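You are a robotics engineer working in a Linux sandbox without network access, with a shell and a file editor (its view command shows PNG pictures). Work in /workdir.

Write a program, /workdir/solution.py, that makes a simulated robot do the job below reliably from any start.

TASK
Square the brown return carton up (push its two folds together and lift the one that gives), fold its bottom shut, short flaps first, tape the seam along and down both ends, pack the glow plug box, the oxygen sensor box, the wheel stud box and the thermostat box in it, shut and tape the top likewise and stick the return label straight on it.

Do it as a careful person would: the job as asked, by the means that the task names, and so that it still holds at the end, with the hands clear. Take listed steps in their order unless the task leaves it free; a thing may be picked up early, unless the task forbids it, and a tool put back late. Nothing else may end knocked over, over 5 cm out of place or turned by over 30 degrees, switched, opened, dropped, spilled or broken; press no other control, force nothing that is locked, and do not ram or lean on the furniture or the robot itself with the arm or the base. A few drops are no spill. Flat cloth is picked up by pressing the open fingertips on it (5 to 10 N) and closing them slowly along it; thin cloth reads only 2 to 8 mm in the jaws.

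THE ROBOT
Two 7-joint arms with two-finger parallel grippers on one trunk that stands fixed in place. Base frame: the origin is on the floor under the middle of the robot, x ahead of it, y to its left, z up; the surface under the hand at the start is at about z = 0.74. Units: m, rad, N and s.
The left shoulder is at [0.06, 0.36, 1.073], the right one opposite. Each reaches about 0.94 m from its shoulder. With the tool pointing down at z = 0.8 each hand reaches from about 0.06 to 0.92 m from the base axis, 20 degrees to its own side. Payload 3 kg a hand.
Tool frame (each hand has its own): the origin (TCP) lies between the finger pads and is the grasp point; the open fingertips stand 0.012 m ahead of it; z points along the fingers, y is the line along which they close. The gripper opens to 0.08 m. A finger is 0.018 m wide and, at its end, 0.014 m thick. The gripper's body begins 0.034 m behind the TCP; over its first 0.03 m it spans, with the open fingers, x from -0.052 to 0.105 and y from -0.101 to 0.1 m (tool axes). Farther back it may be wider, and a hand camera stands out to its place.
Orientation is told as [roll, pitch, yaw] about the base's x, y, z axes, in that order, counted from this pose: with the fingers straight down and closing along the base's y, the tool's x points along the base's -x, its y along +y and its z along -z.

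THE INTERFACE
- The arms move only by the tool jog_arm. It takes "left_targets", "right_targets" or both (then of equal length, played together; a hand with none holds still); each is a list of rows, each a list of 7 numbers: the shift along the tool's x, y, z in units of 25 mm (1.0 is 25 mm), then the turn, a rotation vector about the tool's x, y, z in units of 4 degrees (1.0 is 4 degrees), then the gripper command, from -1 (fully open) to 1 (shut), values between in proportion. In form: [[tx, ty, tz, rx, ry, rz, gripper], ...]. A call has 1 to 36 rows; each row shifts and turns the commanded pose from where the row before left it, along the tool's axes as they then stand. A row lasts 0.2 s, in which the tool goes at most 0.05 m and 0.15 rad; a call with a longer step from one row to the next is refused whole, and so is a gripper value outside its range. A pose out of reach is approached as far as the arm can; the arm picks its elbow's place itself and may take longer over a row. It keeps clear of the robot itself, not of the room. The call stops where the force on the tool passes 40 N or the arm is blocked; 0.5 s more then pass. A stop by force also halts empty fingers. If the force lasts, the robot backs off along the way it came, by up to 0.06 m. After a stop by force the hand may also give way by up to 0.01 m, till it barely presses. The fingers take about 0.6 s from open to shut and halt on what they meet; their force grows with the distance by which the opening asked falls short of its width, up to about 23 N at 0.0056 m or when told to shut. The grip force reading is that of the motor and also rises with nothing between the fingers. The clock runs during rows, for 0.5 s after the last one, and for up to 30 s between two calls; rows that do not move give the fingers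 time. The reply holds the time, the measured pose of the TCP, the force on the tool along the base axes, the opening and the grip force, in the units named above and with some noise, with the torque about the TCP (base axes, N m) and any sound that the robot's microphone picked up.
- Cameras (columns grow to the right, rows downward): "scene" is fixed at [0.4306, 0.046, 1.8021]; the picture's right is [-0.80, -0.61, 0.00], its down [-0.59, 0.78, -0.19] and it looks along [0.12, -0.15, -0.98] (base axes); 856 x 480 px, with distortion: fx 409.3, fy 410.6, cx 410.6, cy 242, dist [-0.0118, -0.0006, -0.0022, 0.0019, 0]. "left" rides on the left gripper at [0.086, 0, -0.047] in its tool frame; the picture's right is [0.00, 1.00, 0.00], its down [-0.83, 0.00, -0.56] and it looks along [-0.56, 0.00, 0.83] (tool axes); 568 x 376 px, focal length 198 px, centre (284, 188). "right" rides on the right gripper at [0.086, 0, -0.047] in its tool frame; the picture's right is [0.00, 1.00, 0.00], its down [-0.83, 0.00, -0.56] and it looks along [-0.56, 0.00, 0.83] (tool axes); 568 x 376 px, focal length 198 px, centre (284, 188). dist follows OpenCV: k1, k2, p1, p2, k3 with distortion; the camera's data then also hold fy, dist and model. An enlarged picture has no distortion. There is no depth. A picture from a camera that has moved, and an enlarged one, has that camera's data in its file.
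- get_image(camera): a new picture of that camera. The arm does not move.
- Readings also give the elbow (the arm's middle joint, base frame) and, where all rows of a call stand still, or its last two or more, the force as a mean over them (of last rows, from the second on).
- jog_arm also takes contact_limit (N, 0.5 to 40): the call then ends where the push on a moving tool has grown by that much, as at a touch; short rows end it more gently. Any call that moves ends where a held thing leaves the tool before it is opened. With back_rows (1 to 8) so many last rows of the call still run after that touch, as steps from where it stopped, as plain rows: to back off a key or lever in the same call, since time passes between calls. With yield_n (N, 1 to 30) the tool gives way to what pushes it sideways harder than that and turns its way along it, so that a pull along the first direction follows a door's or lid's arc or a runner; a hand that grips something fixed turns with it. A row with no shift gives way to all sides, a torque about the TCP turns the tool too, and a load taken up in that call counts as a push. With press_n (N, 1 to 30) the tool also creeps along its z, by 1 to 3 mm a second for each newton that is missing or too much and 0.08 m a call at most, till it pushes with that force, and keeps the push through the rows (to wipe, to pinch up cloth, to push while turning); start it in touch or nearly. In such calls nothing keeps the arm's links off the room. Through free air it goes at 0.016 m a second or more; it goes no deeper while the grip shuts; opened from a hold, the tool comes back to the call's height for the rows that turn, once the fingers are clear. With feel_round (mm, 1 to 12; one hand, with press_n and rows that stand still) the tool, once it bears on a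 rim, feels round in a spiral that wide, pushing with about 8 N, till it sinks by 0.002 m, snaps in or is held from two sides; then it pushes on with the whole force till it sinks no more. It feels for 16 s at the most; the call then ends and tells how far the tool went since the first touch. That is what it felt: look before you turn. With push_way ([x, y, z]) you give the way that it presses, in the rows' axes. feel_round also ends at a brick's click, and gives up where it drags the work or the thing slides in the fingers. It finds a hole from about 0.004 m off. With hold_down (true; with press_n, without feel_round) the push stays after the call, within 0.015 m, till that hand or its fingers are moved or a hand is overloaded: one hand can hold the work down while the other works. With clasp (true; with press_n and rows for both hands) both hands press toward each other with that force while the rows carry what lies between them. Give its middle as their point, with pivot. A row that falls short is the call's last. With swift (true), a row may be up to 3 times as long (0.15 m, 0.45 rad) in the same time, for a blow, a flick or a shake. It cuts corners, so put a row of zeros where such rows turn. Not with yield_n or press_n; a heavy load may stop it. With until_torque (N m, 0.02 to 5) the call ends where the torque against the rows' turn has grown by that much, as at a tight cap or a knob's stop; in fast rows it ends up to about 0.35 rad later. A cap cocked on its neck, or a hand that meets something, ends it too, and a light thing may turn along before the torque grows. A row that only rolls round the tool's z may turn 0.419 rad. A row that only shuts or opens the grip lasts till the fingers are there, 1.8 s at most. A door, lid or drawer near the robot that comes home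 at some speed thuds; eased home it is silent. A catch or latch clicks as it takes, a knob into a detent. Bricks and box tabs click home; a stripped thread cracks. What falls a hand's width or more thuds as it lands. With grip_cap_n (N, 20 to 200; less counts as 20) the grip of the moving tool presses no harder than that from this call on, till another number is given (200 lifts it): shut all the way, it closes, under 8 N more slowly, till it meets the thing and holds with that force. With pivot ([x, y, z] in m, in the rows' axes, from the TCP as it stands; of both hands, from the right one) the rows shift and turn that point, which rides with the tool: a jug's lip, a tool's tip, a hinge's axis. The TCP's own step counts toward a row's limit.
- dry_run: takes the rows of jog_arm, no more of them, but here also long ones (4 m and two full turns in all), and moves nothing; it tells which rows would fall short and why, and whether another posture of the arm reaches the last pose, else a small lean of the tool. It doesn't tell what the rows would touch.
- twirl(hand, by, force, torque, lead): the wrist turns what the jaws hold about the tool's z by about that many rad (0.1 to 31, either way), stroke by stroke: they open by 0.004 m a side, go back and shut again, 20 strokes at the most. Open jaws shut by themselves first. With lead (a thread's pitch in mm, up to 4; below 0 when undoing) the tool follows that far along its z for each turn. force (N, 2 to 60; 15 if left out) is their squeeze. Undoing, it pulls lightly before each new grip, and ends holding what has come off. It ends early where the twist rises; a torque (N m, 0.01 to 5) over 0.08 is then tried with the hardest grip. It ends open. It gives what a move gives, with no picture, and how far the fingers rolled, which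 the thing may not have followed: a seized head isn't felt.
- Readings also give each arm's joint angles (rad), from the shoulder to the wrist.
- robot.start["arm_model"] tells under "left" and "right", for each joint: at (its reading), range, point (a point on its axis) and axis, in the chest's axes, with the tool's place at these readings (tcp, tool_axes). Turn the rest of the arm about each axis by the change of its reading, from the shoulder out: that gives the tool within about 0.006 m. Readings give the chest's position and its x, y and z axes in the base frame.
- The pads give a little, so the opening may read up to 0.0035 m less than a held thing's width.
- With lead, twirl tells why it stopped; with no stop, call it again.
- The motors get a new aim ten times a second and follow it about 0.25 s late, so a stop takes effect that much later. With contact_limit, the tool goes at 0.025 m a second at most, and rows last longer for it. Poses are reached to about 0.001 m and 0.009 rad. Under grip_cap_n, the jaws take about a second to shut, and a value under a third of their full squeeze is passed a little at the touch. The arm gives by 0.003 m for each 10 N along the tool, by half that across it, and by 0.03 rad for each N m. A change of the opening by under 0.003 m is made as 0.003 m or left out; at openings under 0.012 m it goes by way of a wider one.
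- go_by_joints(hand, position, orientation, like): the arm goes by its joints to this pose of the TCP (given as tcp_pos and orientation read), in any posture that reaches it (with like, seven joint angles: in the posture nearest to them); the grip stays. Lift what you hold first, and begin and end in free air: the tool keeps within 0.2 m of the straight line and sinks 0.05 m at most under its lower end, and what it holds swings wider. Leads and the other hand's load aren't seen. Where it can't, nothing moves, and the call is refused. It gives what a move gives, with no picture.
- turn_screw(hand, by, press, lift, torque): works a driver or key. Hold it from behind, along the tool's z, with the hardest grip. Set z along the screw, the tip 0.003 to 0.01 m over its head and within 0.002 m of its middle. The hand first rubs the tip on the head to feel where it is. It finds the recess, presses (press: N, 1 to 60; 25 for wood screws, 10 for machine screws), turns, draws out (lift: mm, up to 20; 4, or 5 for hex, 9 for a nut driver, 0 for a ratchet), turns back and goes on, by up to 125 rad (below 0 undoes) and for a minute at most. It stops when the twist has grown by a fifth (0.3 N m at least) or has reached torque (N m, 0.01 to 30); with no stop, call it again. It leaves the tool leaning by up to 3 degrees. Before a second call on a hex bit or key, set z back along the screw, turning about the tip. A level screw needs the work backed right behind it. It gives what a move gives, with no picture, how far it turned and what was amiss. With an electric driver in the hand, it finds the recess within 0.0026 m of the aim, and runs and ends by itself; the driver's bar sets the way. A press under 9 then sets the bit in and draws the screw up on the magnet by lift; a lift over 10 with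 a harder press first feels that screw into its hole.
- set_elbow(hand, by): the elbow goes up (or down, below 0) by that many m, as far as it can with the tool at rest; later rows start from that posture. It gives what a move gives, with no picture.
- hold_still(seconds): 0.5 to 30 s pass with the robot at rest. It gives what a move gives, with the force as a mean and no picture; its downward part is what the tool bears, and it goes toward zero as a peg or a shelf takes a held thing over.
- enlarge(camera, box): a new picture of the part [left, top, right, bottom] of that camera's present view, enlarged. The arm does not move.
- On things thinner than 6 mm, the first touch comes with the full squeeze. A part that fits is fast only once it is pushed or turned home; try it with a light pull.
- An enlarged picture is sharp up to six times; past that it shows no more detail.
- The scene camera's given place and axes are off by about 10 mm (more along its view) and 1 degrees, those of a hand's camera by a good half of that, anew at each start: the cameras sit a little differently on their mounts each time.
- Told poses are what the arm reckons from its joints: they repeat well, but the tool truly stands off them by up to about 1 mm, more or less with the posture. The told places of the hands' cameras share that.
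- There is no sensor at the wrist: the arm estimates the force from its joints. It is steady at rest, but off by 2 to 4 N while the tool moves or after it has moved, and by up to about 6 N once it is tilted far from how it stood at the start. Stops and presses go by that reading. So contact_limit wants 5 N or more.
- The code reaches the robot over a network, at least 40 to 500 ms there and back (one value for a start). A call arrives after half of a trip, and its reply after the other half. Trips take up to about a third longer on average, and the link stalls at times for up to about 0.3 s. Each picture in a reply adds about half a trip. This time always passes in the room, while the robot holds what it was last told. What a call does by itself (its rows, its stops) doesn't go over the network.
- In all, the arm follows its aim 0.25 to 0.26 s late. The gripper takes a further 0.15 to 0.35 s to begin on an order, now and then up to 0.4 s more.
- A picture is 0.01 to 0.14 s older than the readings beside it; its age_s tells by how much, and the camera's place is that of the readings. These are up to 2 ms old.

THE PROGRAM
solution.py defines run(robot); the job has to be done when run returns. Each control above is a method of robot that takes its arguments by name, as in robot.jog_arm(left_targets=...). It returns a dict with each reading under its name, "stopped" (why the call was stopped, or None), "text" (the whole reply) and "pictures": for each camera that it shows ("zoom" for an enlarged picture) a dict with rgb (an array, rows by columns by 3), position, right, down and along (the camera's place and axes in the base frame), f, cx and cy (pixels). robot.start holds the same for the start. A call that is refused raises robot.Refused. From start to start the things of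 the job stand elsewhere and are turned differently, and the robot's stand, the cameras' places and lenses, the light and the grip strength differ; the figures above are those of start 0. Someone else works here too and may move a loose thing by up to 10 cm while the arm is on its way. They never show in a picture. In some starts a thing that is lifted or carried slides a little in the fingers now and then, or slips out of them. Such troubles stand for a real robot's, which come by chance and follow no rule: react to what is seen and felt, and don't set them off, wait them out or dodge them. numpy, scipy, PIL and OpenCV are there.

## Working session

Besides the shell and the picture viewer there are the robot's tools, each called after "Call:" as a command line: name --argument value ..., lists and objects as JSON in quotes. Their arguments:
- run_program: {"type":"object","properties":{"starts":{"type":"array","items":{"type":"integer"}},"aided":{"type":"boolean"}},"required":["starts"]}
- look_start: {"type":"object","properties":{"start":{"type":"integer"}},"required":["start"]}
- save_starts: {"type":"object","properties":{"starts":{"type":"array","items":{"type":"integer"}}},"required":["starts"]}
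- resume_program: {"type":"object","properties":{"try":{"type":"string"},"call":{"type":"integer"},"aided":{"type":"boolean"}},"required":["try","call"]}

Start 0 reads:
t: 0.0
left_tcp_pos: [0.5287, 0.1909, 1.015]
left_orientation: [0.0, 0.0, 0.0]
left_wrist_force: [0.0, 0.0, 0.0]
left_ft_torque: [0.0, 0.0, 0.0]
left_finger_gap: 0.08
left_gripper_force: 0.1
left_joint angles: [0.257, -0.08, 0.089, 2.316, 0.009, 0.904, 0.339]
left_elbow: [0.1129, 0.338, 1.3949]
right_tcp_pos: [0.5585, -0.3501, 1.0029]
right_orientation: [0.0, 0.0, 0.0]
right_wrist_force: [0.0, 0.0, 0.0]
right_ft_torque: [0.0, 0.0, 0.0]
right_finger_gap: 0.08
right_gripper_force: 0.1
right_joint angles: [0.019, -0.059, 0.002, 2.328, 0.0, 0.874, 0.021]
right_elbow: [0.123, -0.3589, 1.3929]
chest position: [-0.0, -0.0002, 1.0731]
chest axes: [[1.0, -0.0002, 0.0], [0.0002, 1.0, 0.0], [0.0, 0.0, 1.0]]
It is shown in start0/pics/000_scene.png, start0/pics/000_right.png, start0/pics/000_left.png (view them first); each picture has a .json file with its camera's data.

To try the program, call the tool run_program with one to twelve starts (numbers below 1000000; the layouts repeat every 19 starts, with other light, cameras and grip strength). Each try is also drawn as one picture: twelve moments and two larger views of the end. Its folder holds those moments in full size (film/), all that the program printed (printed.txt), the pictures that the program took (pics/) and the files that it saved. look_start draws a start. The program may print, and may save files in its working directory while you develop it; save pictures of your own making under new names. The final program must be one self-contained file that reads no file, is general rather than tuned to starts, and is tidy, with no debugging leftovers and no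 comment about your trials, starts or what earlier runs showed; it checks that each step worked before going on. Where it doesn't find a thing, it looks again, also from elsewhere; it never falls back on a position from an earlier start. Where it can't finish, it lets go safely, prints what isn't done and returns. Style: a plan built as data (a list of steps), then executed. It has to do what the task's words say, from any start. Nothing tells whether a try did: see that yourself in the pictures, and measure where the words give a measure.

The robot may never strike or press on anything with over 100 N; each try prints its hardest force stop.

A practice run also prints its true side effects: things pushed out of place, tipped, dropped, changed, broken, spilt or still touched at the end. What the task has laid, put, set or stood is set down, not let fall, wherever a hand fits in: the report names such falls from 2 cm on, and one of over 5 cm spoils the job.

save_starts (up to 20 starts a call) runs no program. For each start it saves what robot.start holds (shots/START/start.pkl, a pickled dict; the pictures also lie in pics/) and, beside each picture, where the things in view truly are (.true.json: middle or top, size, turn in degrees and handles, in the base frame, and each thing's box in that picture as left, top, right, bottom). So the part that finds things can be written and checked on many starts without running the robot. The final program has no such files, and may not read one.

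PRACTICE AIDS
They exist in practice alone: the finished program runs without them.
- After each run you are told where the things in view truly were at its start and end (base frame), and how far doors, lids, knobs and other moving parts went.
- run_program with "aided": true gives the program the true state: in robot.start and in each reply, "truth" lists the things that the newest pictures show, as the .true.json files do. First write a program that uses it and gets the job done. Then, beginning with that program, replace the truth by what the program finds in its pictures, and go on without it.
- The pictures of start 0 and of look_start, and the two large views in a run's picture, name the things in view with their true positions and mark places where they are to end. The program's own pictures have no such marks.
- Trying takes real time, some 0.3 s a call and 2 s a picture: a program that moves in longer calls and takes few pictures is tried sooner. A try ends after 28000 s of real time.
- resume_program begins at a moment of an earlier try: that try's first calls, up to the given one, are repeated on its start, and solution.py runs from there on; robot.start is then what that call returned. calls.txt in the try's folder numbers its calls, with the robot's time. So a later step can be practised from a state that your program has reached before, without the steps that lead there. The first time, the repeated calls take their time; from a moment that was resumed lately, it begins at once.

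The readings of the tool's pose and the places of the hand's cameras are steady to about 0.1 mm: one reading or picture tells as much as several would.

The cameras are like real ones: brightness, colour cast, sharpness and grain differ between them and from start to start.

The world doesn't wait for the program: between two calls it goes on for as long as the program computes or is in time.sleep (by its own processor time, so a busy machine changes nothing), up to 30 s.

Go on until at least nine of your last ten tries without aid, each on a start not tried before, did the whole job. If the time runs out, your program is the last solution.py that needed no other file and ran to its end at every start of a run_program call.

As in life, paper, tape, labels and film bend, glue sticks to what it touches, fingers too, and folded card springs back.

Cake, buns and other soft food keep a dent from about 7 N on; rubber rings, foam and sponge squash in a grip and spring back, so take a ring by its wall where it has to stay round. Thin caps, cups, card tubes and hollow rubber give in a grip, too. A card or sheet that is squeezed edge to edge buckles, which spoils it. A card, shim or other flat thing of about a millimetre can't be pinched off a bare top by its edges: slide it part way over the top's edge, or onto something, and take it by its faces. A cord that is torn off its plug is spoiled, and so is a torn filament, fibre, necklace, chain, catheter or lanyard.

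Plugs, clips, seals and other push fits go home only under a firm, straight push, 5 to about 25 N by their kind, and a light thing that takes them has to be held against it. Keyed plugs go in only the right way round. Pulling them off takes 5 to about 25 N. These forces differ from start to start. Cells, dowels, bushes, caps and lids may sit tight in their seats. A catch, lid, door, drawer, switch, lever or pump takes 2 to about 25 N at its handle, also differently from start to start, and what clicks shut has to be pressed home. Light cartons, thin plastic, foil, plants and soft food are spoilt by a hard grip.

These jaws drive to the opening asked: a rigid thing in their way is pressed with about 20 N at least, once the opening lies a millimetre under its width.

```bash
cd /workdir; ls -laR . | head -60; cat start0/pics/*.json
```

```text
.:
total 16
drwxr-xr-x  4 agent agent 4096 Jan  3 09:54 .
drwxr-xr-x 22 root  root  4096 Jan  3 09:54 ..
drwxr-xr-x  2 agent agent 4096 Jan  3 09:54 pics
drwxr-xr-x  3 agent agent 4096 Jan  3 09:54 start0

./pics:
total 8
drwxr-xr-x 2 agent agent 4096 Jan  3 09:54 .
drwxr-xr-x 4 agent agent 4096 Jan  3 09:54 ..

./start0:
total 12
drwxr-xr-x 3 agent agent 4096 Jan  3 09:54 .
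drwxr-xr-x 4 agent agent 4096 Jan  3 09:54 ..
drwxr-xr-x 2 agent agent 4096 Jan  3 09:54 pics

./start0/pics:
total 1300
drwxr-xr-x 2 agent agent   4096 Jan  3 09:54 .
drwxr-xr-x 3 agent agent   4096 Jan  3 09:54 ..
-rw-r--r-- 1 agent agent    195 Jan  1  1970 000_left.json
-rw-r--r-- 1 agent agent 371259 Jan  1  1970 000_left.png
-rw-r--r-- 1 agent agent    195 Jan  1  1970 000_right.json
-rw-r--r-- 1 agent agent 277879 Jan  1  1970 000_right.png
-rw-r--r-- 1 agent agent    278 Jan  1  1970 000_scene.json
-rw-r--r-- 1 agent agent 655562 Jan  1  1970 000_scene.png
{"position": [0.4432, 0.1918, 1.0628], "right": [-0.0015, 1.0, 0.0001], "down": [0.8257, 0.0011, 0.5642], "along": [0.5642, 0.0009, -0.8257], "f": 197.7, "cx": 284.0, "cy": 188.0, "age_s": 0.031}{"position": [0.4729, -0.3504, 1.0516], "right": [-0.0015, 1.0, 0.0003], "down": [0.8255, 0.001, 0.5644], "along": [0.5644, 0.0011, -0.8255], "f": 197.7, "cx": 284.0, "cy": 188.0, "age_s": 0.042}{"position": [0.4306, 0.046, 1.8021], "right": [-0.7951, -0.6065, 0.0], "down": [-0.5949, 0.7799, -0.1944], "along": [0.1179, -0.1546, -0.9809], "f": 409.3, "cx": 410.6, "cy": 242.0, "fy": 410.6, "dist": [-0.0118, -0.0006, -0.0022, 0.0019, 0], "model": "radial", "age_s": 0.064}
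```

View /workdir/start0/pics/000_scene.png

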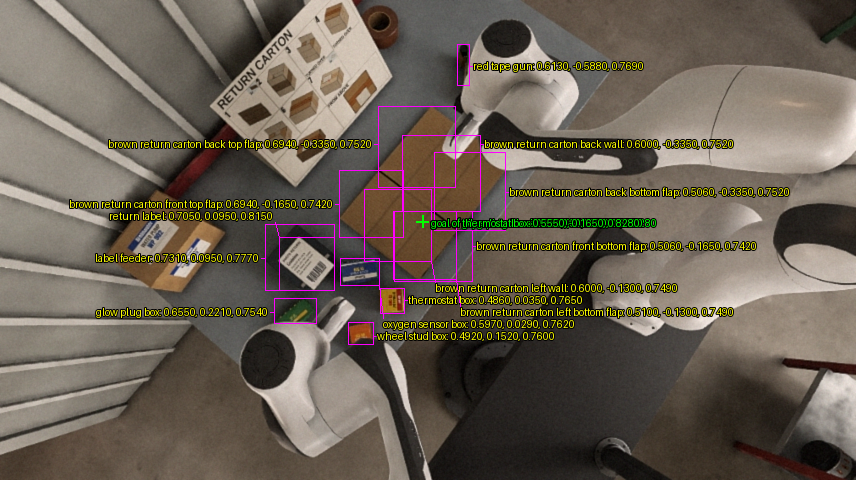

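View /workdir/start0/pics/000_right.png

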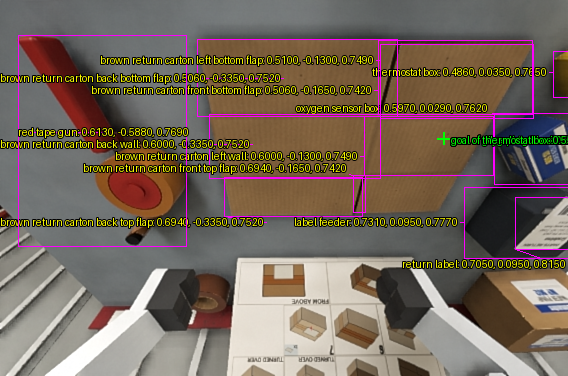

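View /workdir/start0/pics/000_left.png

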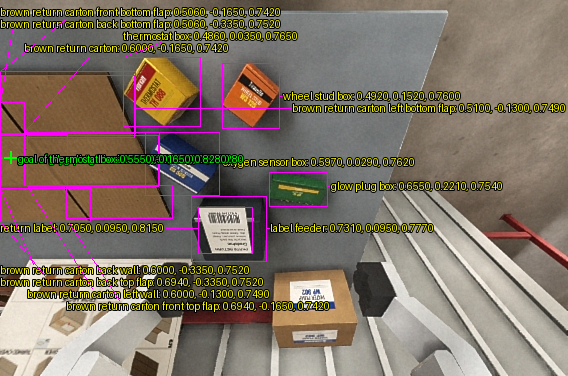

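Call:
save_starts --starts '[0,1,2,3,4,5,6,7,8,9,10,11,12,13,14,15,16,17,18]'

```text
shots/0: start.pkl, pics/000_scene.true.json, pics/000_right.true.json, pics/000_left.true.json
shots/1: start.pkl, pics/000_scene.true.json, pics/000_right.true.json, pics/000_left.true.json
shots/2: start.pkl, pics/000_scene.true.json, pics/000_right.true.json, pics/000_left.true.json
shots/3: start.pkl, pics/000_scene.true.json, pics/000_right.true.json, pics/000_left.true.json
shots/4: start.pkl, pics/000_scene.true.json, pics/000_right.true.json, pics/000_left.true.json
shots/5: start.pkl, pics/000_scene.true.json, pics/000_right.true.json, pics/000_left.true.json
shots/6: start.pkl, pics/000_scene.true.json, pics/000_right.true.json, pics/000_left.true.json
shots/7: start.pkl, pics/000_scene.true.json, pics/000_right.true.json, pics/000_left.true.json
shots/8: start.pkl, pics/000_scene.true.json, pics/000_right.true.json, pics/000_left.true.json
shots/9: start.pkl, pics/000_scene.true.json, pics/000_right.true.json, pics/000_left.true.json
shots/10: start.pkl, pics/000_scene.true.json, pics/000_right.true.json, pics/000_left.true.json
shots/11: start.pkl, pics/000_scene.true.json, pics/000_right.true.json, pics/000_left.true.json
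shots/12: start.pkl, pics/000_scene.true.json, pics/000_right.true.json, pics/000_left.true.json
shots/13: start.pkl, pics/000_scene.true.json, pics/000_right.true.json, pics/000_left.true.json
shots/14: start.pkl, pics/000_scene.true.json, pics/000_right.true.json, pics/000_left.true.json
shots/15: start.pkl, pics/000_scene.true.json, pics/000_right.true.json, pics/000_left.true.json
shots/16: start.pkl, pics/000_scene.true.json, pics/000_right.true.json, pics/000_left.true.json
shots/17: start.pkl, pics/000_scene.true.json, pics/000_right.true.json, pics/000_left.true.json
shots/18: start.pkl, pics/000_scene.true.json, pics/000_right.true.json, pics/000_left.true.json
```

```bash
cd /workdir; nproc; free -g; python3 -c "import sys,cv2,scipy,numpy;print(sys.version,cv2.__version__,scipy.__version__,numpy.__version__)"; pip list 2>/dev/null
```

```text
2
               total        used        free      shared  buff/cache   available
Mem:               3           0           3           0           0           3
Swap:              0           0           0
3.13.15 (main, Aug  5 2026, 12:25:43) [GCC 15.3.0] 4.12.0 1.16.1 2.3.5
```

```bash
cd /workdir; ls -R shots/0; cat shots/0/pics/000_scene.true.json; echo; python3 -c "
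import pickle
s=pickle.load(open('shots/0/start.pkl','rb'))
for k,v in s.items():
    if k=='pictures':
        for c,p in v.items(): print(c,{a:(b if a!='rgb' else b.shape) for a,b in p.items()})
    else: print(k,':',v)
"
```

```text
shots/0:
pics
start.pkl

shots/0/pics:
000_left.json
000_left.png
000_left.true.json
000_right.json
000_right.png
000_right.true.json
000_scene.json
000_scene.png
000_scene.true.json
{"time_s": 0.0, "things": [{"name": "brown return carton", "centre": [0.6, -0.165, 0.742], "size": [0.24, 0.101, 0.004], "yaw": -90.0, "tilt": 0, "foot_top_z": [0.74, 0.743]}, {"name": "glow plug box", "centre": [0.655, 0.221, 0.754], "size": [0.1, 0.042, 0.028], "yaw": 79.0, "tilt": 0, "foot_top_z": [0.74, 0.768], "box": [274, 298, 316, 323]}, {"name": "brown return carton inside", "top": [0.555, -0.165, 0.828], "size": [0.228, 0.158], "yaw": -90.0}, {"name": "oxygen sensor box", "centre": [0.597, 0.029, 0.762], "size": [0.09, 0.05, 0.045], "yaw": 47.0, "tilt": 0, "foot_top_z": [0.74, 0.785], "box": [340, 258, 379, 285]}, {"name": "wheel stud box", "centre": [0.492, 0.152, 0.76], "size": [0.05, 0.06, 0.04], "yaw": 50.0, "tilt": 0, "foot_top_z": [0.74, 0.78], "box": [348, 322, 373, 344]}, {"name": "thermostat box", "centre": [0.486, 0.035, 0.765], "size": [0.056, 0.056, 0.05], "yaw": 131.0, "tilt": 0, "foot_top_z": [0.74, 0.79], "box": [380, 288, 404, 313]}, {"name": "return label", "centre": [0.705, 0.095, 0.815], "size": [0.076, 0.114, 0.0], "yaw": -90.0, "tilt": 0, "foot_top_z": [0.814, 0.816], "box": [279, 237, 334, 290]}, {"name": "brown return carton back wall", "centre": [0.6, -0.335, 0.752], "moves": "turns", "axis": [-1.0, 0.0, 0.0], "pivot": [0.6, -0.455, 0.75], "now": 178.0, "shut_open": [90.0, 0.0], "box": [402, 135, 480, 211]}, {"name": "brown return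 carton back bottom flap", "centre": [0.506, -0.335, 0.752], "handles": [[0.471, -0.374, 0.752]], "moves": "turns", "axis": [0.0, -1.0, 0.0], "pivot": [0.549, -0.335, 0.752], "now": 0.0, "shut_open": [90.0, 0.0], "box": [434, 152, 505, 230]}, {"name": "brown return carton back top flap", "centre": [0.694, -0.335, 0.752], "handles": [[0.729, -0.335, 0.752]], "moves": "turns", "axis": [0.0, 1.0, 0.0], "pivot": [0.651, -0.335, 0.752], "now": 0.0, "shut_open": [90.0, 0.0], "box": [378, 106, 455, 187]}, {"name": "brown return carton front bottom flap", "centre": [0.506, -0.165, 0.742], "handles": [[0.471, -0.126, 0.742]], "moves": "turns", "axis": [0.0, 1.0, 0.0], "pivot": [0.549, -0.165, 0.742], "now": 0.0, "shut_open": [90.0, 0.0], "box": [394, 211, 472, 281]}, {"name": "label feeder", "centre": [0.731, 0.095, 0.777], "size": [0.12, 0.118, 0.075], "yaw": -90.0, "tilt": 0, "foot_top_z": [0.74, 0.815], "box": [265, 224, 334, 290]}, {"name": "brown return carton left wall", "centre": [0.6, -0.13, 0.749], "moves": "turns", "axis": [-1.0, 0.0, 0.0], "pivot": [0.6, -0.215, 0.75], "now": 2.0, "shut_open": [90.0, 0.0], "box": [364, 189, 431, 261]}, {"name": "red tape gun", "centre": [0.613, -0.588, 0.769], "size": [0.307, 0.125, 0.058], "yaw": 5.0, "tilt": 0, "foot_top_z": [0.74, 0.798], "handles": [[0.522, -0.613, 0.769]], "box": [457, 44, 469, 85]}, {"name": "brown return carton left bottom flap", "centre": [0.51, -0.13, 0.749], "handles": [[0.475, -0.157, 0.75]], "moves": "turns", "axis": [0.0, -1.0, 0.03], "pivot": [0.553, -0.13, 0.749], "now": 0.0, "shut_open": [90.0, 0.0], "box": [393, 211, 456, 279]}, {"name": "brown return carton front top flap", "centre": [0.694, -0.165, 0.742], "handles": [[0.729, -0.165, 0.742]], "moves": "turns", "axis": [0.0, -1.0, 0.0], "pivot": [0.651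, -0.165, 0.742], "now": 0.0, "shut_open": [90.0, 0.0], "box": [339, 170, 403, 237]}]}
stopped : None
text : t: 0.0
left_tcp_pos: [0.5287, 0.1909, 1.015]
left_orientation: [0.0, 0.0, 0.0]
left_wrist_force: [0.0, 0.0, 0.0]
left_ft_torque: [0.0, 0.0, 0.0]
left_finger_gap: 0.08
left_gripper_force: 0.1
left_joint angles: [0.257, -0.08, 0.089, 2.316, 0.009, 0.904, 0.339]
left_elbow: [0.1129, 0.338, 1.3949]
right_tcp_pos: [0.5585, -0.3501, 1.0029]
right_orientation: [0.0, 0.0, 0.0]
right_wrist_force: [0.0, 0.0, 0.0]
right_ft_torque: [0.0, 0.0, 0.0]
right_finger_gap: 0.08
right_gripper_force: 0.1
right_joint angles: [0.019, -0.059, 0.002, 2.328, 0.0, 0.874, 0.021]
right_elbow: [0.123, -0.3589, 1.3929]
chest position: [-0.0, -0.0002, 1.0731]
chest axes: [[1.0, -0.0002, 0.0], [0.0002, 1.0, 0.0], [0.0, 0.0, 1.0]]
t : 0.0
left_tcp_pos : [0.5287, 0.1909, 1.015]
left_orientation : [0.0, 0.0, 0.0]
left_wrist_force : [0.0, 0.0, 0.0]
left_ft_torque : [0.0, 0.0, 0.0]
left_finger_gap : 0.08
left_gripper_force : 0.1
left_joint angles : [0.257, -0.08, 0.089, 2.316, 0.009, 0.904, 0.339]
left_elbow : [0.1129, 0.338, 1.3949]
right_tcp_pos : [0.5585, -0.3501, 1.0029]
right_orientation : [0.0, 0.0, 0.0]
right_wrist_force : [0.0, 0.0, 0.0]
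right_ft_torque : [0.0, 0.0, 0.0]
right_finger_gap : 0.08
right_gripper_force : 0.1
right_joint angles : [0.019, -0.059, 0.002, 2.328, 0.0, 0.874, 0.021]
right_elbow : [0.123, -0.3589, 1.3929]
chest position : [-0.0, -0.0002, 1.0731]
chest axes : [[1.0, -0.0002, 0.0], [0.0002, 1.0, 0.0], [0.0, 0.0, 1.0]]
scene {'position': array([0.4306, 0.046 , 1.8021]), 'right': array([-0.7951, -0.6065,  0.    ]), 'down': array([-0.5949,  0.7799, -0.1944]), 'along': array([ 0.1179, -0.1546, -0.9809]), 'f': 409.3, 'cx': 410.6, 'cy': 242.0, 'fy': 410.6, 'dist': array([-0.0118, -0.0006, -0.0022,  0.0019,  0.    ]), 'model': 'radial', 'age_s': 0.064, 'rgb': (480, 856, 3)}
right {'position': array([ 0.4729, -0.3504,  1.0516]), 'right': array([-1.5e-03,  1.0e+00,  3.0e-04]), 'down': array([0.8255, 0.001 , 0.5644]), 'along': array([ 0.5644,  0.0011, -0.8255]), 'f': 197.7, 'cx': 284.0, 'cy': 188.0, 'age_s': 0.042, 'rgb': (376, 568, 3)}
left {'position': array([0.4432, 0.1918, 1.0628]), 'right': array([-1.5e-03,  1.0e+00,  1.0e-04]), 'down': array([0.8257, 0.0011, 0.5642]), 'along': array([ 0.5642,  0.0009, -0.8257]), 'f': 197.7, 'cx': 284.0, 'cy': 188.0, 'age_s': 0.031, 'rgb': (376, 568, 3)}
arm_model : {'left': {'at': [0.25674, -0.07959, 0.08849, 2.31623, 0.00908, 0.9046, 0.33912], 'range': [[-2.86234, 2.86234], [-1.72788, 1.72788], [-2.86234, 2.86234], [0.10472, 3.03687], [-2.86234, 2.86234], [-0.57596, 3.12414], [-3.64774, 2.07694]], 'point': [[0.06, 0.36, 0.0], [0.06, 0.36, 0.0], [0.0357, 0.3664, 0.315], [0.1131, 0.3385, 0.3215], [0.4456, 0.2203, 0.1491], [0.4456, 0.2203, 0.1491], [0.5286, 0.191, 0.0421]], 'axis': [[0.0, 0.0, -1.0], [0.2539, 0.9672, 0.0], [0.0768, -0.0202, -0.9968], [0.3381, 0.9411, 0.007], [-0.7414, 0.2618, 0.618], [0.3329, 0.943, 0.0], [-0.0001, 0.0001, 1.0]], 'slides':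 [False, False, False, False, False, False, False], 'tcp': [0.5286, 0.191, -0.0579], 'tool_axes': [[-1.0, 0.0002, -0.0001], [0.0002, 1.0, -0.0001], [0.0001, -0.0001, -1.0]]}, 'right': {'at': [0.01902, -0.06021, 0.00105, 2.32809, 0.0, 0.87354, 0.02007], 'range': [[-2.86234, 2.86234], [-1.72788, 1.72788], [-2.86234, 2.86234], [0.10472, 3.03687], [-2.86234, 2.86234], [-0.57596, 3.12414], [-3.64774, 2.07694]], 'point': [[0.06, -0.36, 0.0], [0.06, -0.36, 0.0], [0.041, -0.3604, 0.3154], [0.1233, -0.3587, 0.3204], [0.4706, -0.3517, 0.1371], [0.4706, -0.3517, 0.1371], [0.5586, -0.35, 0.0301]], 'axis': [[0.0, 0.0, 1.0], [-0.019, 0.9998, 0.0], [-0.0601, -0.0011, 0.9982], [-0.0201, 0.9998, -0.0001], [0.7666, 0.0153, -0.642], [-0.0201, 0.9998, -0.0001], [0.0002, -0.0001, -1.0]], 'slides': [False, False, False, False, False, False, False], 'tcp': [0.5587, -0.35, -0.0699], 'tool_axes': [[-1.0, 0.0, -0.0002], [0.0, 1.0, -0.0001], [0.0002, -0.0001, -1.0]]}}
```

```bash
cd /workdir; python3 -c "
import json,pickle
for i in range(19):
    s=pickle.load(open(f'shots/{i}/start.pkl','rb'))
    th={}
    for c in ['scene','left','right']:
        for t in json.load(open(f'shots/{i}/pics/000_{c}.true.json'))['things']:
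            th.setdefault(t['name'],t)
    print('==',i,s['left_tcp_pos'],s['right_tcp_pos'],s['chest position'],s['chest axes'][0], s['pictures']['scene']['position'])
    for n in sorted(th):
        t=th[n]
        if 'flap' in n or 'wall' in n:
            if 'wall' in n: print('   ',n,t['centre'],t['pivot'],t['axis'],t['now'])
            continue
        print('   ',n,t.get('centre',t.get('top')),t['size'],t['yaw'],t.get('handles',''))
"
```

```text
== 0 [0.5287, 0.1909, 1.015] [0.5585, -0.3501, 1.0029] [-0.0, -0.0002, 1.0731] [1.0, -0.0002, 0.0] [0.4306 0.046  1.8021]
    brown return carton [0.6, -0.165, 0.742] [0.24, 0.101, 0.004] -90.0 
    brown return carton back wall [0.6, -0.335, 0.752] [0.6, -0.455, 0.75] [-1.0, 0.0, 0.0] 178.0
    brown return carton inside [0.555, -0.165, 0.828] [0.228, 0.158] -90.0 
    brown return carton left wall [0.6, -0.13, 0.749] [0.6, -0.215, 0.75] [-1.0, 0.0, 0.0] 2.0
    glow plug box [0.655, 0.221, 0.754] [0.1, 0.042, 0.028] 79.0 
    label feeder [0.731, 0.095, 0.777] [0.12, 0.118, 0.075] -90.0 
    oxygen sensor box [0.597, 0.029, 0.762] [0.09, 0.05, 0.045] 47.0 
    red tape gun [0.613, -0.588, 0.769] [0.307, 0.125, 0.058] 5.0 [[0.522, -0.613, 0.769]]
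    return label [0.705, 0.095, 0.815] [0.076, 0.114, 0.0] -90.0 
    thermostat box [0.486, 0.035, 0.765] [0.056, 0.056, 0.05] 131.0 
    wheel stud box [0.492, 0.152, 0.76] [0.05, 0.06, 0.04] 50.0 
== 1 [0.5276, 0.3133, 1.0291] [0.6275, -0.1856, 1.0191] [-0.0, 0.0, 1.0731] [1.0, -0.0002, 0.0] [0.4748 0.2234 1.7815]
    brown return carton [0.7, -0.065, 0.742] [0.24, 0.101, 0.004] -90.0 
    brown return carton back wall [0.7, -0.235, 0.752] [0.7, -0.355, 0.75] [-1.0, 0.0, 0.0] 178.0
    brown return carton inside [0.655, -0.065, 0.828] [0.228, 0.158] -90.0 
    brown return carton left wall [0.7, -0.03, 0.749] [0.7, -0.115, 0.75] [-1.0, 0.0, 0.0] 2.0
    glow plug box [0.552, 0.184, 0.754] [0.1, 0.042, 0.028] 175.0 
    oxygen sensor box [0.688, 0.144, 0.762] [0.09, 0.05, 0.045] -120.0 
    red tape gun [0.714, -0.488, 0.769] [0.307, 0.125, 0.058] 5.0 [[0.622, -0.513, 0.769]]
    return label [0.805, 0.195, 0.815] [0.076, 0.114, 0.0] -90.0 
    thermostat box [0.68, 0.349, 0.765] [0.056, 0.056, 0.05] -151.0 
    wheel stud box [0.594, 0.322, 0.76] [0.05, 0.06, 0.04] -155.0 
== 2 [0.5159, 0.2752, 1.0065] [0.6614, -0.193, 1.0841] [0.0, -0.0, 1.0729] [1.0, -0.0002, 0.0] [0.2494 0.2952 2.1368]
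    brown return carton [0.501, -0.104, 0.742] [0.24, 0.101, 0.004] -84.0 
    brown return carton back wall [0.519, -0.273, 0.752] [0.532, -0.393, 0.75] [-0.99, -0.11, 0.0] 178.0
    brown return carton inside [0.456, -0.109, 0.828] [0.228, 0.158] -84.0 
    brown return carton left wall [0.497, -0.069, 0.749] [0.506, -0.154, 0.75] [-0.99, -0.11, 0.0] 2.0
    glow plug box [0.536, 0.109, 0.754] [0.1, 0.042, 0.028] -47.0 
    label feeder [0.716, 0.109, 0.777] [0.12, 0.118, 0.075] -97.0 
    leaflet [0.925, -0.116, 0.873] [0.42, 0.193, 0.265] -96.0 
    oxygen sensor box [0.714, 0.286, 0.762] [0.09, 0.05, 0.045] 155.0 
    return label [0.69, 0.112, 0.815] [0.076, 0.114, 0.0] -97.0 
    thermostat box [0.596, 0.247, 0.765] [0.056, 0.056, 0.05] -112.0 
    wheel stud box [0.445, 0.316, 0.76] [0.05, 0.06, 0.04] 45.0 
== 3 [0.5572, 0.1392, 0.9873] [0.5062, -0.2975, 1.0808] [0.0002, -0.0001, 1.0729] [1.0, -0.0002, 0.0] [0.0142 0.4328 1.9856]
    brown return carton [0.626, -0.242, 0.742] [0.24, 0.101, 0.004] -102.0 
    brown return carton back wall [0.59, -0.408, 0.752] [0.564, -0.526, 0.75] [-0.98, 0.21, 0.0] 178.0
    brown return carton inside [0.582, -0.233, 0.828] [0.228, 0.158] -102.0 
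    brown return carton left wall [0.633, -0.208, 0.749] [0.615, -0.291, 0.75] [-0.98, 0.21, 0.0] 2.0
    glow plug box [0.566, 0.254, 0.754] [0.1, 0.042, 0.028] -81.0 
    label feeder [0.663, 0.042, 0.777] [0.12, 0.118, 0.075] -74.0 
    oxygen sensor box [0.479, 0.053, 0.762] [0.09, 0.05, 0.045] -77.0 
    return label [0.638, 0.034, 0.815] [0.076, 0.114, 0.0] -74.0 
    thermostat box [0.46, -0.106, 0.765] [0.056, 0.056, 0.05] -2.0 
    wheel stud box [0.653, 0.225, 0.76] [0.05, 0.06, 0.04] 23.0 
== 4 [0.5241, 0.1533, 0.9992] [0.5607, -0.351, 1.0667] [0.0001, -0.0, 1.073] [1.0, 0.0, 0.0] [ 0.2901 -0.0374  1.7703]
    brown return carton [0.552, -0.264, 0.742] [0.24, 0.101, 0.004] -87.0 
    brown return carton back wall [0.56, -0.433, 0.752] [0.565, -0.553, 0.75] [-1.0, -0.05, 0.0] 178.0
    brown return carton inside [0.507, -0.266, 0.828] [0.228, 0.158] -87.0 
    brown return carton left wall [0.55, -0.229, 0.749] [0.554, -0.313, 0.75] [-1.0, -0.05, 0.0] 2.0
    glow plug box [0.521, 0.25, 0.754] [0.1, 0.042, 0.028] -32.0 
    label feeder [0.747, 0.01, 0.777] [0.12, 0.118, 0.075] -74.0 
    oxygen sensor box [0.6, 0.103, 0.762] [0.09, 0.05, 0.045] 95.0 
    return label [0.722, 0.003, 0.815] [0.076, 0.114, 0.0] -74.0 
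    thermostat box [0.586, -0.064, 0.765] [0.056, 0.056, 0.05] -24.0 
    wheel stud box [0.697, 0.169, 0.76] [0.05, 0.06, 0.04] 36.0 
== 5 [0.6744, 0.1253, 1.0596] [0.6056, -0.2996, 1.0288] [-0.0001, -0.0, 1.0731] [1.0, -0.0002, 0.0] [ 0.356  -0.0436  1.7554]
    brown return carton [0.683, -0.201, 0.742] [0.24, 0.101, 0.004] -89.0 
    brown return carton back wall [0.687, -0.371, 0.752] [0.69, -0.491, 0.75] [-1.0, -0.02, 0.0] 178.0
    brown return carton inside [0.638, -0.202, 0.828] [0.228, 0.158] -89.0 
    brown return carton left wall [0.682, -0.166, 0.749] [0.684, -0.251, 0.75] [-1.0, -0.02, 0.0] 2.0
    glow plug box [0.507, 0.062, 0.754] [0.1, 0.042, 0.028] 46.0 
    label feeder [0.752, 0.127, 0.777] [0.12, 0.118, 0.075] -117.0 
    oxygen sensor box [0.744, -0.025, 0.762] [0.09, 0.05, 0.045] -5.0 
    return label [0.729, 0.139, 0.815] [0.076, 0.114, 0.0] -117.0 
    thermostat box [0.621, 0.009, 0.765] [0.056, 0.056, 0.05] 96.0 
    wheel stud box [0.539, 0.178, 0.76] [0.05, 0.06, 0.04] -129.0 
== 6 [0.6674, 0.1593, 1.0901] [0.5526, -0.3827, 1.0345] [0.0, 0.0002, 1.0729] [1.0, -0.0002, 0.0] [0.2742 0.1583 1.7574]
    brown return carton [0.404, -0.193, 0.742] [0.24, 0.101, 0.004] -87.0 
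    brown return carton back wall [0.415, -0.363, 0.752] [0.422, -0.482, 0.75] [-1.0, -0.06, 0.0] 178.0
    brown return carton inside [0.36, -0.196, 0.828] [0.228, 0.158] -87.0 
    glow plug box [0.305, 0.076, 0.754] [0.1, 0.042, 0.028] 73.0 
    label feeder [0.581, 0.095, 0.777] [0.12, 0.118, 0.075] -90.0 
    leaflet [0.829, -0.25, 0.873] [0.42, 0.193, 0.265] -90.0 
    oxygen sensor box [0.425, 0.05, 0.762] [0.09, 0.05, 0.045] -93.0 
    red tape gun [0.463, -0.588, 0.769] [0.307, 0.125, 0.058] 5.0 [[0.372, -0.613, 0.769]]
    return label [0.555, 0.095, 0.815] [0.076, 0.114, 0.0] -90.0 
    thermostat box [0.408, 0.255, 0.765] [0.056, 0.056, 0.05] 1.0 
    water pump box [0.86, 0.27, 0.805] [0.19, 0.14, 0.13] -85.0 
    wheel stud box [0.359, 0.182, 0.76] [0.05, 0.06, 0.04] -179.0 
== 7 [0.6294, 0.23, 1.023] [0.4645, -0.2848, 1.0488] [-0.0001, -0.0001, 1.073] [1.0, -0.0002, 0.0] [0.139  0.1573 2.0924]
    brown return carton [0.631, -0.091, 0.742] [0.24, 0.101, 0.004] -91.0 
    brown return carton back wall [0.627, -0.261, 0.752] [0.625, -0.381, 0.75] [-1.0, 0.02, 0.0] 178.0
    brown return carton inside [0.586, -0.09, 0.828] [0.228, 0.158] -91.0 
    brown return carton left wall [0.632, -0.056, 0.749] [0.63, -0.141, 0.75] [-1.0, 0.02, 0.0] 2.0
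    glow plug box [0.407, -0.154, 0.754] [0.1, 0.042, 0.028] 36.0 
    label feeder [0.656, 0.126, 0.777] [0.12, 0.118, 0.075] -69.0 
    oxygen sensor box [0.484, 0.095, 0.762] [0.09, 0.05, 0.045] -94.0 
    return label [0.632, 0.117, 0.815] [0.076, 0.114, 0.0] -69.0 
    thermostat box [0.423, -0.03, 0.765] [0.056, 0.056, 0.05] -48.0 
    water pump box [0.96, 0.27, 0.805] [0.19, 0.14, 0.13] -85.0 
    wheel stud box [0.397, 0.2, 0.76] [0.05, 0.06, 0.04] -68.0 
== 8 [0.6123, 0.1935, 1.0759] [0.5043, -0.2722, 1.0355] [-0.0, 0.0001, 1.073] [1.0, -0.0002, 0.0] [ 0.5834 -0.3735  1.7972]
    brown return carton [0.742, -0.166, 0.742] [0.24, 0.101, 0.004] -93.0 
    brown return carton back wall [0.734, -0.336, 0.752] [0.727, -0.456, 0.75] [-1.0, 0.05, 0.0] 178.0
    brown return carton inside [0.698, -0.164, 0.828] [0.228, 0.158] -93.0 
    brown return carton left wall [0.744, -0.131, 0.749] [0.74, -0.216, 0.75] [-1.0, 0.05, 0.0] 2.0
    glow plug box [0.603, 0.112, 0.754] [0.1, 0.042, 0.028] -115.0 
    label feeder [0.9, 0.039, 0.777] [0.12, 0.118, 0.075] -105.0 
    oxygen sensor box [0.635, 0.235, 0.762] [0.09, 0.05, 0.045] -16.0 
    return label [0.874, 0.045, 0.815] [0.076, 0.114, 0.0] -105.0 
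    thermostat box [0.726, 0.011, 0.765] [0.056, 0.056, 0.05] -116.0 
    wheel stud box [0.738, 0.109, 0.76] [0.05, 0.06, 0.04] 43.0 
== 9 [0.5391, 0.3109, 1.0627] [0.5133, -0.1389, 1.0392] [-0.0, 0.0, 1.073] [1.0, -0.0002, 0.0] [0.2205 0.3118 2.0699]
    brown return carton [0.6, -0.115, 0.742] [0.24, 0.101, 0.004] -90.0 
    brown return carton back wall [0.6, -0.285, 0.752] [0.6, -0.405, 0.75] [-1.0, 0.0, 0.0] 178.0
    brown return carton inside [0.555, -0.115, 0.828] [0.228, 0.158] -90.0 
    brown return carton left wall [0.6, -0.08, 0.749] [0.6, -0.165, 0.75] [-1.0, 0.0, 0.0] 2.0
    glow plug box [0.446, 0.271, 0.754] [0.1, 0.042, 0.028] -112.0 
    label feeder [0.731, 0.145, 0.777] [0.12, 0.118, 0.075] -90.0 
    oxygen sensor box [0.683, 0.274, 0.762] [0.09, 0.05, 0.045] 120.0 
    return label [0.705, 0.145, 0.815] [0.076, 0.114, 0.0] -90.0 
    thermostat box [0.564, 0.074, 0.765] [0.056, 0.056, 0.05] -117.0 
    wheel stud box [0.542, 0.318, 0.76] [0.05, 0.06, 0.04] -87.0 
== 10 [0.6537, 0.2471, 1.0383] [0.6083, -0.2886, 1.081] [-0.0, 0.0001, 1.0731] [1.0, -0.0002, 0.0] [ 0.506  -0.0597  1.8046]
    brown return carton [0.69, -0.203, 0.742] [0.24, 0.101, 0.004] -74.0 
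    brown return carton back wall [0.738, -0.366, 0.752] [0.772, -0.481, 0.75] [-0.96, -0.28, 0.0] 178.0
    brown return carton inside [0.647, -0.216, 0.828] [0.228, 0.158] -74.0 
    brown return carton left wall [0.68, -0.169, 0.749] [0.704, -0.251, 0.75] [-0.96, -0.28, 0.0] 2.0
    glow plug box [0.593, 0.064, 0.754] [0.1, 0.042, 0.028] -88.0 
    label feeder [0.856, 0.094, 0.777] [0.12, 0.118, 0.075] -88.0 
    oxygen sensor box [0.706, 0.0, 0.762] [0.09, 0.05, 0.045] 163.0 
    return label [0.83, 0.093, 0.815] [0.076, 0.114, 0.0] -88.0 
    thermostat box [0.681, 0.289, 0.765] [0.056, 0.056, 0.05] 15.0 
    wheel stud box [0.717, 0.092, 0.76] [0.05, 0.06, 0.04] 92.0 
== 11 [0.5797, 0.2017, 1.0592] [0.5966, -0.2898, 1.0302] [-0.0001, 0.0, 1.073] [1.0, 0.0, 0.0] [ 0.1852 -0.0632  1.7786]
    brown return carton [0.448, -0.119, 0.742] [0.24, 0.101, 0.004] -76.0 
    brown return carton back wall [0.488, -0.284, 0.752] [0.516, -0.4, 0.75] [-0.97, -0.24, 0.0] 178.0
    brown return carton inside [0.404, -0.129, 0.828] [0.228, 0.158] -76.0 
    brown return carton left wall [0.439, -0.084, 0.749] [0.459, -0.167, 0.75] [-0.97, -0.24, 0.0] 2.0
    glow plug box [0.549, 0.073, 0.754] [0.1, 0.042, 0.028] 160.0 
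    label feeder [0.712, 0.07, 0.777] [0.12, 0.118, 0.075] -118.0 
    leaflet [0.936, -0.19, 0.873] [0.42, 0.193, 0.265] -87.0 
    oxygen sensor box [0.541, 0.168, 0.762] [0.09, 0.05, 0.045] 164.0 
    red tape gun [0.633, -0.507, 0.769] [0.307, 0.125, 0.058] 32.0 [[0.563, -0.571, 0.769]]
    return label [0.689, 0.082, 0.815] [0.076, 0.114, 0.0] -118.0 
    thermostat box [0.533, 0.304, 0.765] [0.056, 0.056, 0.05] -162.0 
    wheel stud box [0.408, 0.153, 0.76] [0.05, 0.06, 0.04] 14.0 
== 12 [0.571, 0.1935, 1.0791] [0.5492, -0.292, 1.0689] [0.0001, 0.0001, 1.0731] [1.0, 0.0, 0.0] [0.391  0.097  1.7793]
    brown return carton [0.596, -0.26, 0.742] [0.24, 0.101, 0.004] -98.0 
    brown return carton back wall [0.571, -0.428, 0.752] [0.554, -0.547, 0.75] [-0.99, 0.15, 0.0] 178.0
    brown return carton inside [0.552, -0.253, 0.828] [0.228, 0.158] -98.0 
    brown return carton left wall [0.601, -0.225, 0.749] [0.589, -0.309, 0.75] [-0.99, 0.15, 0.0] 2.0
    glow plug box [0.579, 0.056, 0.754] [0.1, 0.042, 0.028] -21.0 
    label feeder [0.815, -0.007, 0.777] [0.12, 0.118, 0.075] -116.0 
    oxygen sensor box [0.533, 0.187, 0.762] [0.09, 0.05, 0.045] 28.0 
    return label [0.792, 0.004, 0.815] [0.076, 0.114, 0.0] -116.0 
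    thermostat box [0.667, 0.234, 0.765] [0.056, 0.056, 0.05] -20.0 
    wheel stud box [0.679, -0.04, 0.76] [0.05, 0.06, 0.04] 98.0 
== 13 [0.6299, 0.2298, 1.0607] [0.4983, -0.1628, 1.0117] [-0.0, 0.0, 1.073] [1.0, -0.0002, 0.0] [ 0.5066 -0.2815  1.8026]
    brown return carton [0.702, -0.158, 0.742] [0.24, 0.101, 0.004] -113.0 
    brown return carton back wall [0.636, -0.315, 0.752] [0.59, -0.426, 0.75] [-0.92, 0.38, 0.0] 178.0
    brown return carton inside [0.66, -0.141, 0.828] [0.228, 0.158] -113.0 
    brown return carton left wall [0.715, -0.126, 0.749] [0.682, -0.204, 0.75] [-0.92, 0.38, 0.0] 2.0
    glow plug box [0.691, 0.306, 0.754] [0.1, 0.042, 0.028] -58.0 
    label feeder [0.877, 0.108, 0.777] [0.12, 0.118, 0.075] -86.0 
    oxygen sensor box [0.644, 0.052, 0.762] [0.09, 0.05, 0.045] 179.0 
    return label [0.851, 0.106, 0.815] [0.076, 0.114, 0.0] -86.0 
    thermostat box [0.715, 0.186, 0.765] [0.056, 0.056, 0.05] -84.0 
    wheel stud box [0.585, 0.16, 0.76] [0.05, 0.06, 0.04] -109.0 
== 14 [0.4649, 0.2209, 0.9876] [0.6382, -0.2109, 0.9866] [0.0002, -0.0001, 1.0729] [1.0, -0.0002, 0.0] [0.423  0.1032 1.8078]
    brown return carton [0.567, -0.111, 0.742] [0.24, 0.101, 0.004] -81.0 
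    brown return carton back wall [0.594, -0.279, 0.752] [0.613, -0.398, 0.75] [-0.99, -0.16, 0.0] 178.0
    brown return carton inside [0.523, -0.118, 0.828] [0.228, 0.158] -81.0 
    brown return carton left wall [0.562, -0.077, 0.749] [0.575, -0.161, 0.75] [-0.99, -0.16, 0.0] 2.0
    glow plug box [0.603, 0.12, 0.754] [0.1, 0.042, 0.028] -102.0 
    oxygen sensor box [0.524, 0.293, 0.762] [0.09, 0.05, 0.045] -149.0 
    red tape gun [0.691, -0.468, 0.769] [0.307, 0.125, 0.058] 24.0 [[0.613, -0.522, 0.769]]
    return label [0.737, 0.144, 0.815] [0.076, 0.114, 0.0] -100.0 
    thermostat box [0.512, 0.183, 0.765] [0.056, 0.056, 0.05] 178.0 
    wheel stud box [0.646, 0.28, 0.76] [0.05, 0.06, 0.04] -98.0 
== 15 [0.4327, 0.5538, 1.0563] [0.4688, -0.4032, 1.0658] [-0.0, 0.0001, 1.0729] [1.0, 0.0, 0.0] [0.275  0.0082 1.9196]
    brown return carton back wall [0.603, -0.449, 0.752] [0.631, -0.566, 0.75] [-0.97, -0.23, 0.0] 178.0
    brown return carton inside [0.52, -0.294, 0.828] [0.228, 0.158] -77.0 
    brown return carton left wall [0.555, -0.25, 0.749] [0.575, -0.333, 0.75] [-0.97, -0.23, 0.0] 2.0
    glow plug box [0.519, -0.041, 0.754] [0.1, 0.042, 0.028] -88.0 
    oxygen sensor box [0.62, -0.094, 0.762] [0.09, 0.05, 0.045] -2.0 
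    return label [0.783, 0.011, 0.815] [0.076, 0.114, 0.0] -99.0 
    thermostat box [0.668, -0.003, 0.765] [0.056, 0.056, 0.05] 104.0 
    wheel stud box [0.536, 0.118, 0.76] [0.05, 0.06, 0.04] -141.0 
== 16 [0.5154, 0.1925, 1.0094] [0.5928, -0.2632, 1.0468] [-0.0, -0.0001, 1.0729] [1.0, -0.0002, 0.0] [0.5302 0.1412 1.7648]
    brown return carton [0.597, -0.182, 0.742] [0.24, 0.101, 0.004] -89.0 
    brown return carton back wall [0.6, -0.352, 0.752] [0.603, -0.472, 0.75] [-1.0, -0.02, 0.0] 178.0
    brown return carton inside [0.552, -0.183, 0.828] [0.228, 0.158] -89.0 
    brown return carton left wall [0.596, -0.147, 0.749] [0.598, -0.232, 0.75] [-1.0, -0.02, 0.0] 2.0
    glow plug box [0.622, 0.156, 0.754] [0.1, 0.042, 0.028] -122.0 
    label feeder [0.796, 0.083, 0.777] [0.12, 0.118, 0.075] -74.0 
    oxygen sensor box [0.657, 0.015, 0.762] [0.09, 0.05, 0.045] -176.0 
    return label [0.771, 0.076, 0.815] [0.076, 0.114, 0.0] -74.0 
    thermostat box [0.534, 0.049, 0.765] [0.056, 0.056, 0.05] 1.0 
    wheel stud box [0.697, 0.277, 0.76] [0.05, 0.06, 0.04] -57.0 
== 17 [0.4125, 0.5878, 1.0712] [0.6122, -0.3173, 0.9914] [-0.0, 0.0, 1.0729] [1.0, -0.0002, 0.0] [0.2817 0.143  1.9275]
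    brown return carton [0.579, -0.255, 0.742] [0.24, 0.101, 0.004] -66.0 
    brown return carton back wall [0.649, -0.409, 0.752] [0.698, -0.519, 0.75] [-0.91, -0.41, 0.0] 178.0
    brown return carton inside [0.538, -0.273, 0.828] [0.228, 0.158] -66.0 
    brown return carton left wall [0.564, -0.223, 0.749] [0.599, -0.3, 0.75] [-0.91, -0.41, 0.0] 2.0
    glow plug box [0.691, 0.201, 0.754] [0.1, 0.042, 0.028] 16.0 
    oxygen sensor box [0.645, -0.014, 0.762] [0.09, 0.05, 0.045] 30.0 
    red tape gun [0.718, -0.598, 0.769] [0.307, 0.125, 0.058] 0.0 [[0.625, -0.615, 0.769]]
    return label [0.823, 0.013, 0.815] [0.076, 0.114, 0.0] -105.0 
    thermostat box [0.699, 0.107, 0.765] [0.056, 0.056, 0.05] 90.0 
    wheel stud box [0.556, 0.102, 0.76] [0.05, 0.06, 0.04] -56.0 
== 18 [0.4853, 0.1918, 0.9904] [0.6027, -0.3401, 1.0536] [-0.0002, 0.0001, 1.0731] [1.0, -0.0002, 0.0] [ 0.4383 -0.0606  1.803 ]
    brown return carton [0.715, -0.202, 0.742] [0.24, 0.101, 0.004] -88.0 
    brown return carton back wall [0.72, -0.372, 0.752] [0.723, -0.492, 0.75] [-1.0, -0.03, 0.0] 178.0
    brown return carton inside [0.671, -0.203, 0.828] [0.228, 0.158] -88.0 
    brown return carton left wall [0.714, -0.167, 0.749] [0.717, -0.252, 0.75] [-1.0, -0.03, 0.0] 2.0
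    glow plug box [0.56, -0.023, 0.754] [0.1, 0.042, 0.028] 100.0 
    label feeder [0.852, 0.077, 0.777] [0.12, 0.118, 0.075] -117.0 
    oxygen sensor box [0.707, 0.001, 0.762] [0.09, 0.05, 0.045] -104.0 
    return label [0.829, 0.089, 0.815] [0.076, 0.114, 0.0] -117.0 
    thermostat box [0.721, 0.183, 0.765] [0.056, 0.056, 0.05] -163.0 
    wheel stud box [0.623, 0.236, 0.76] [0.05, 0.06, 0.04] -153.0 
```

```bash
cd /workdir; mkdir -p view; python3 -c "
import cv2,numpy as np
for k in range(2):
    ims=[cv2.imread(f'shots/{i}/pics/000_scene.png') for i in range(k*6,k*6+6)]
    cv2.imwrite(f'view/s{k}.png',np.vstack([np.hstack(ims[j*2:j*2+2]) for j in range(3)]))
"
```

```text
(no output)
```

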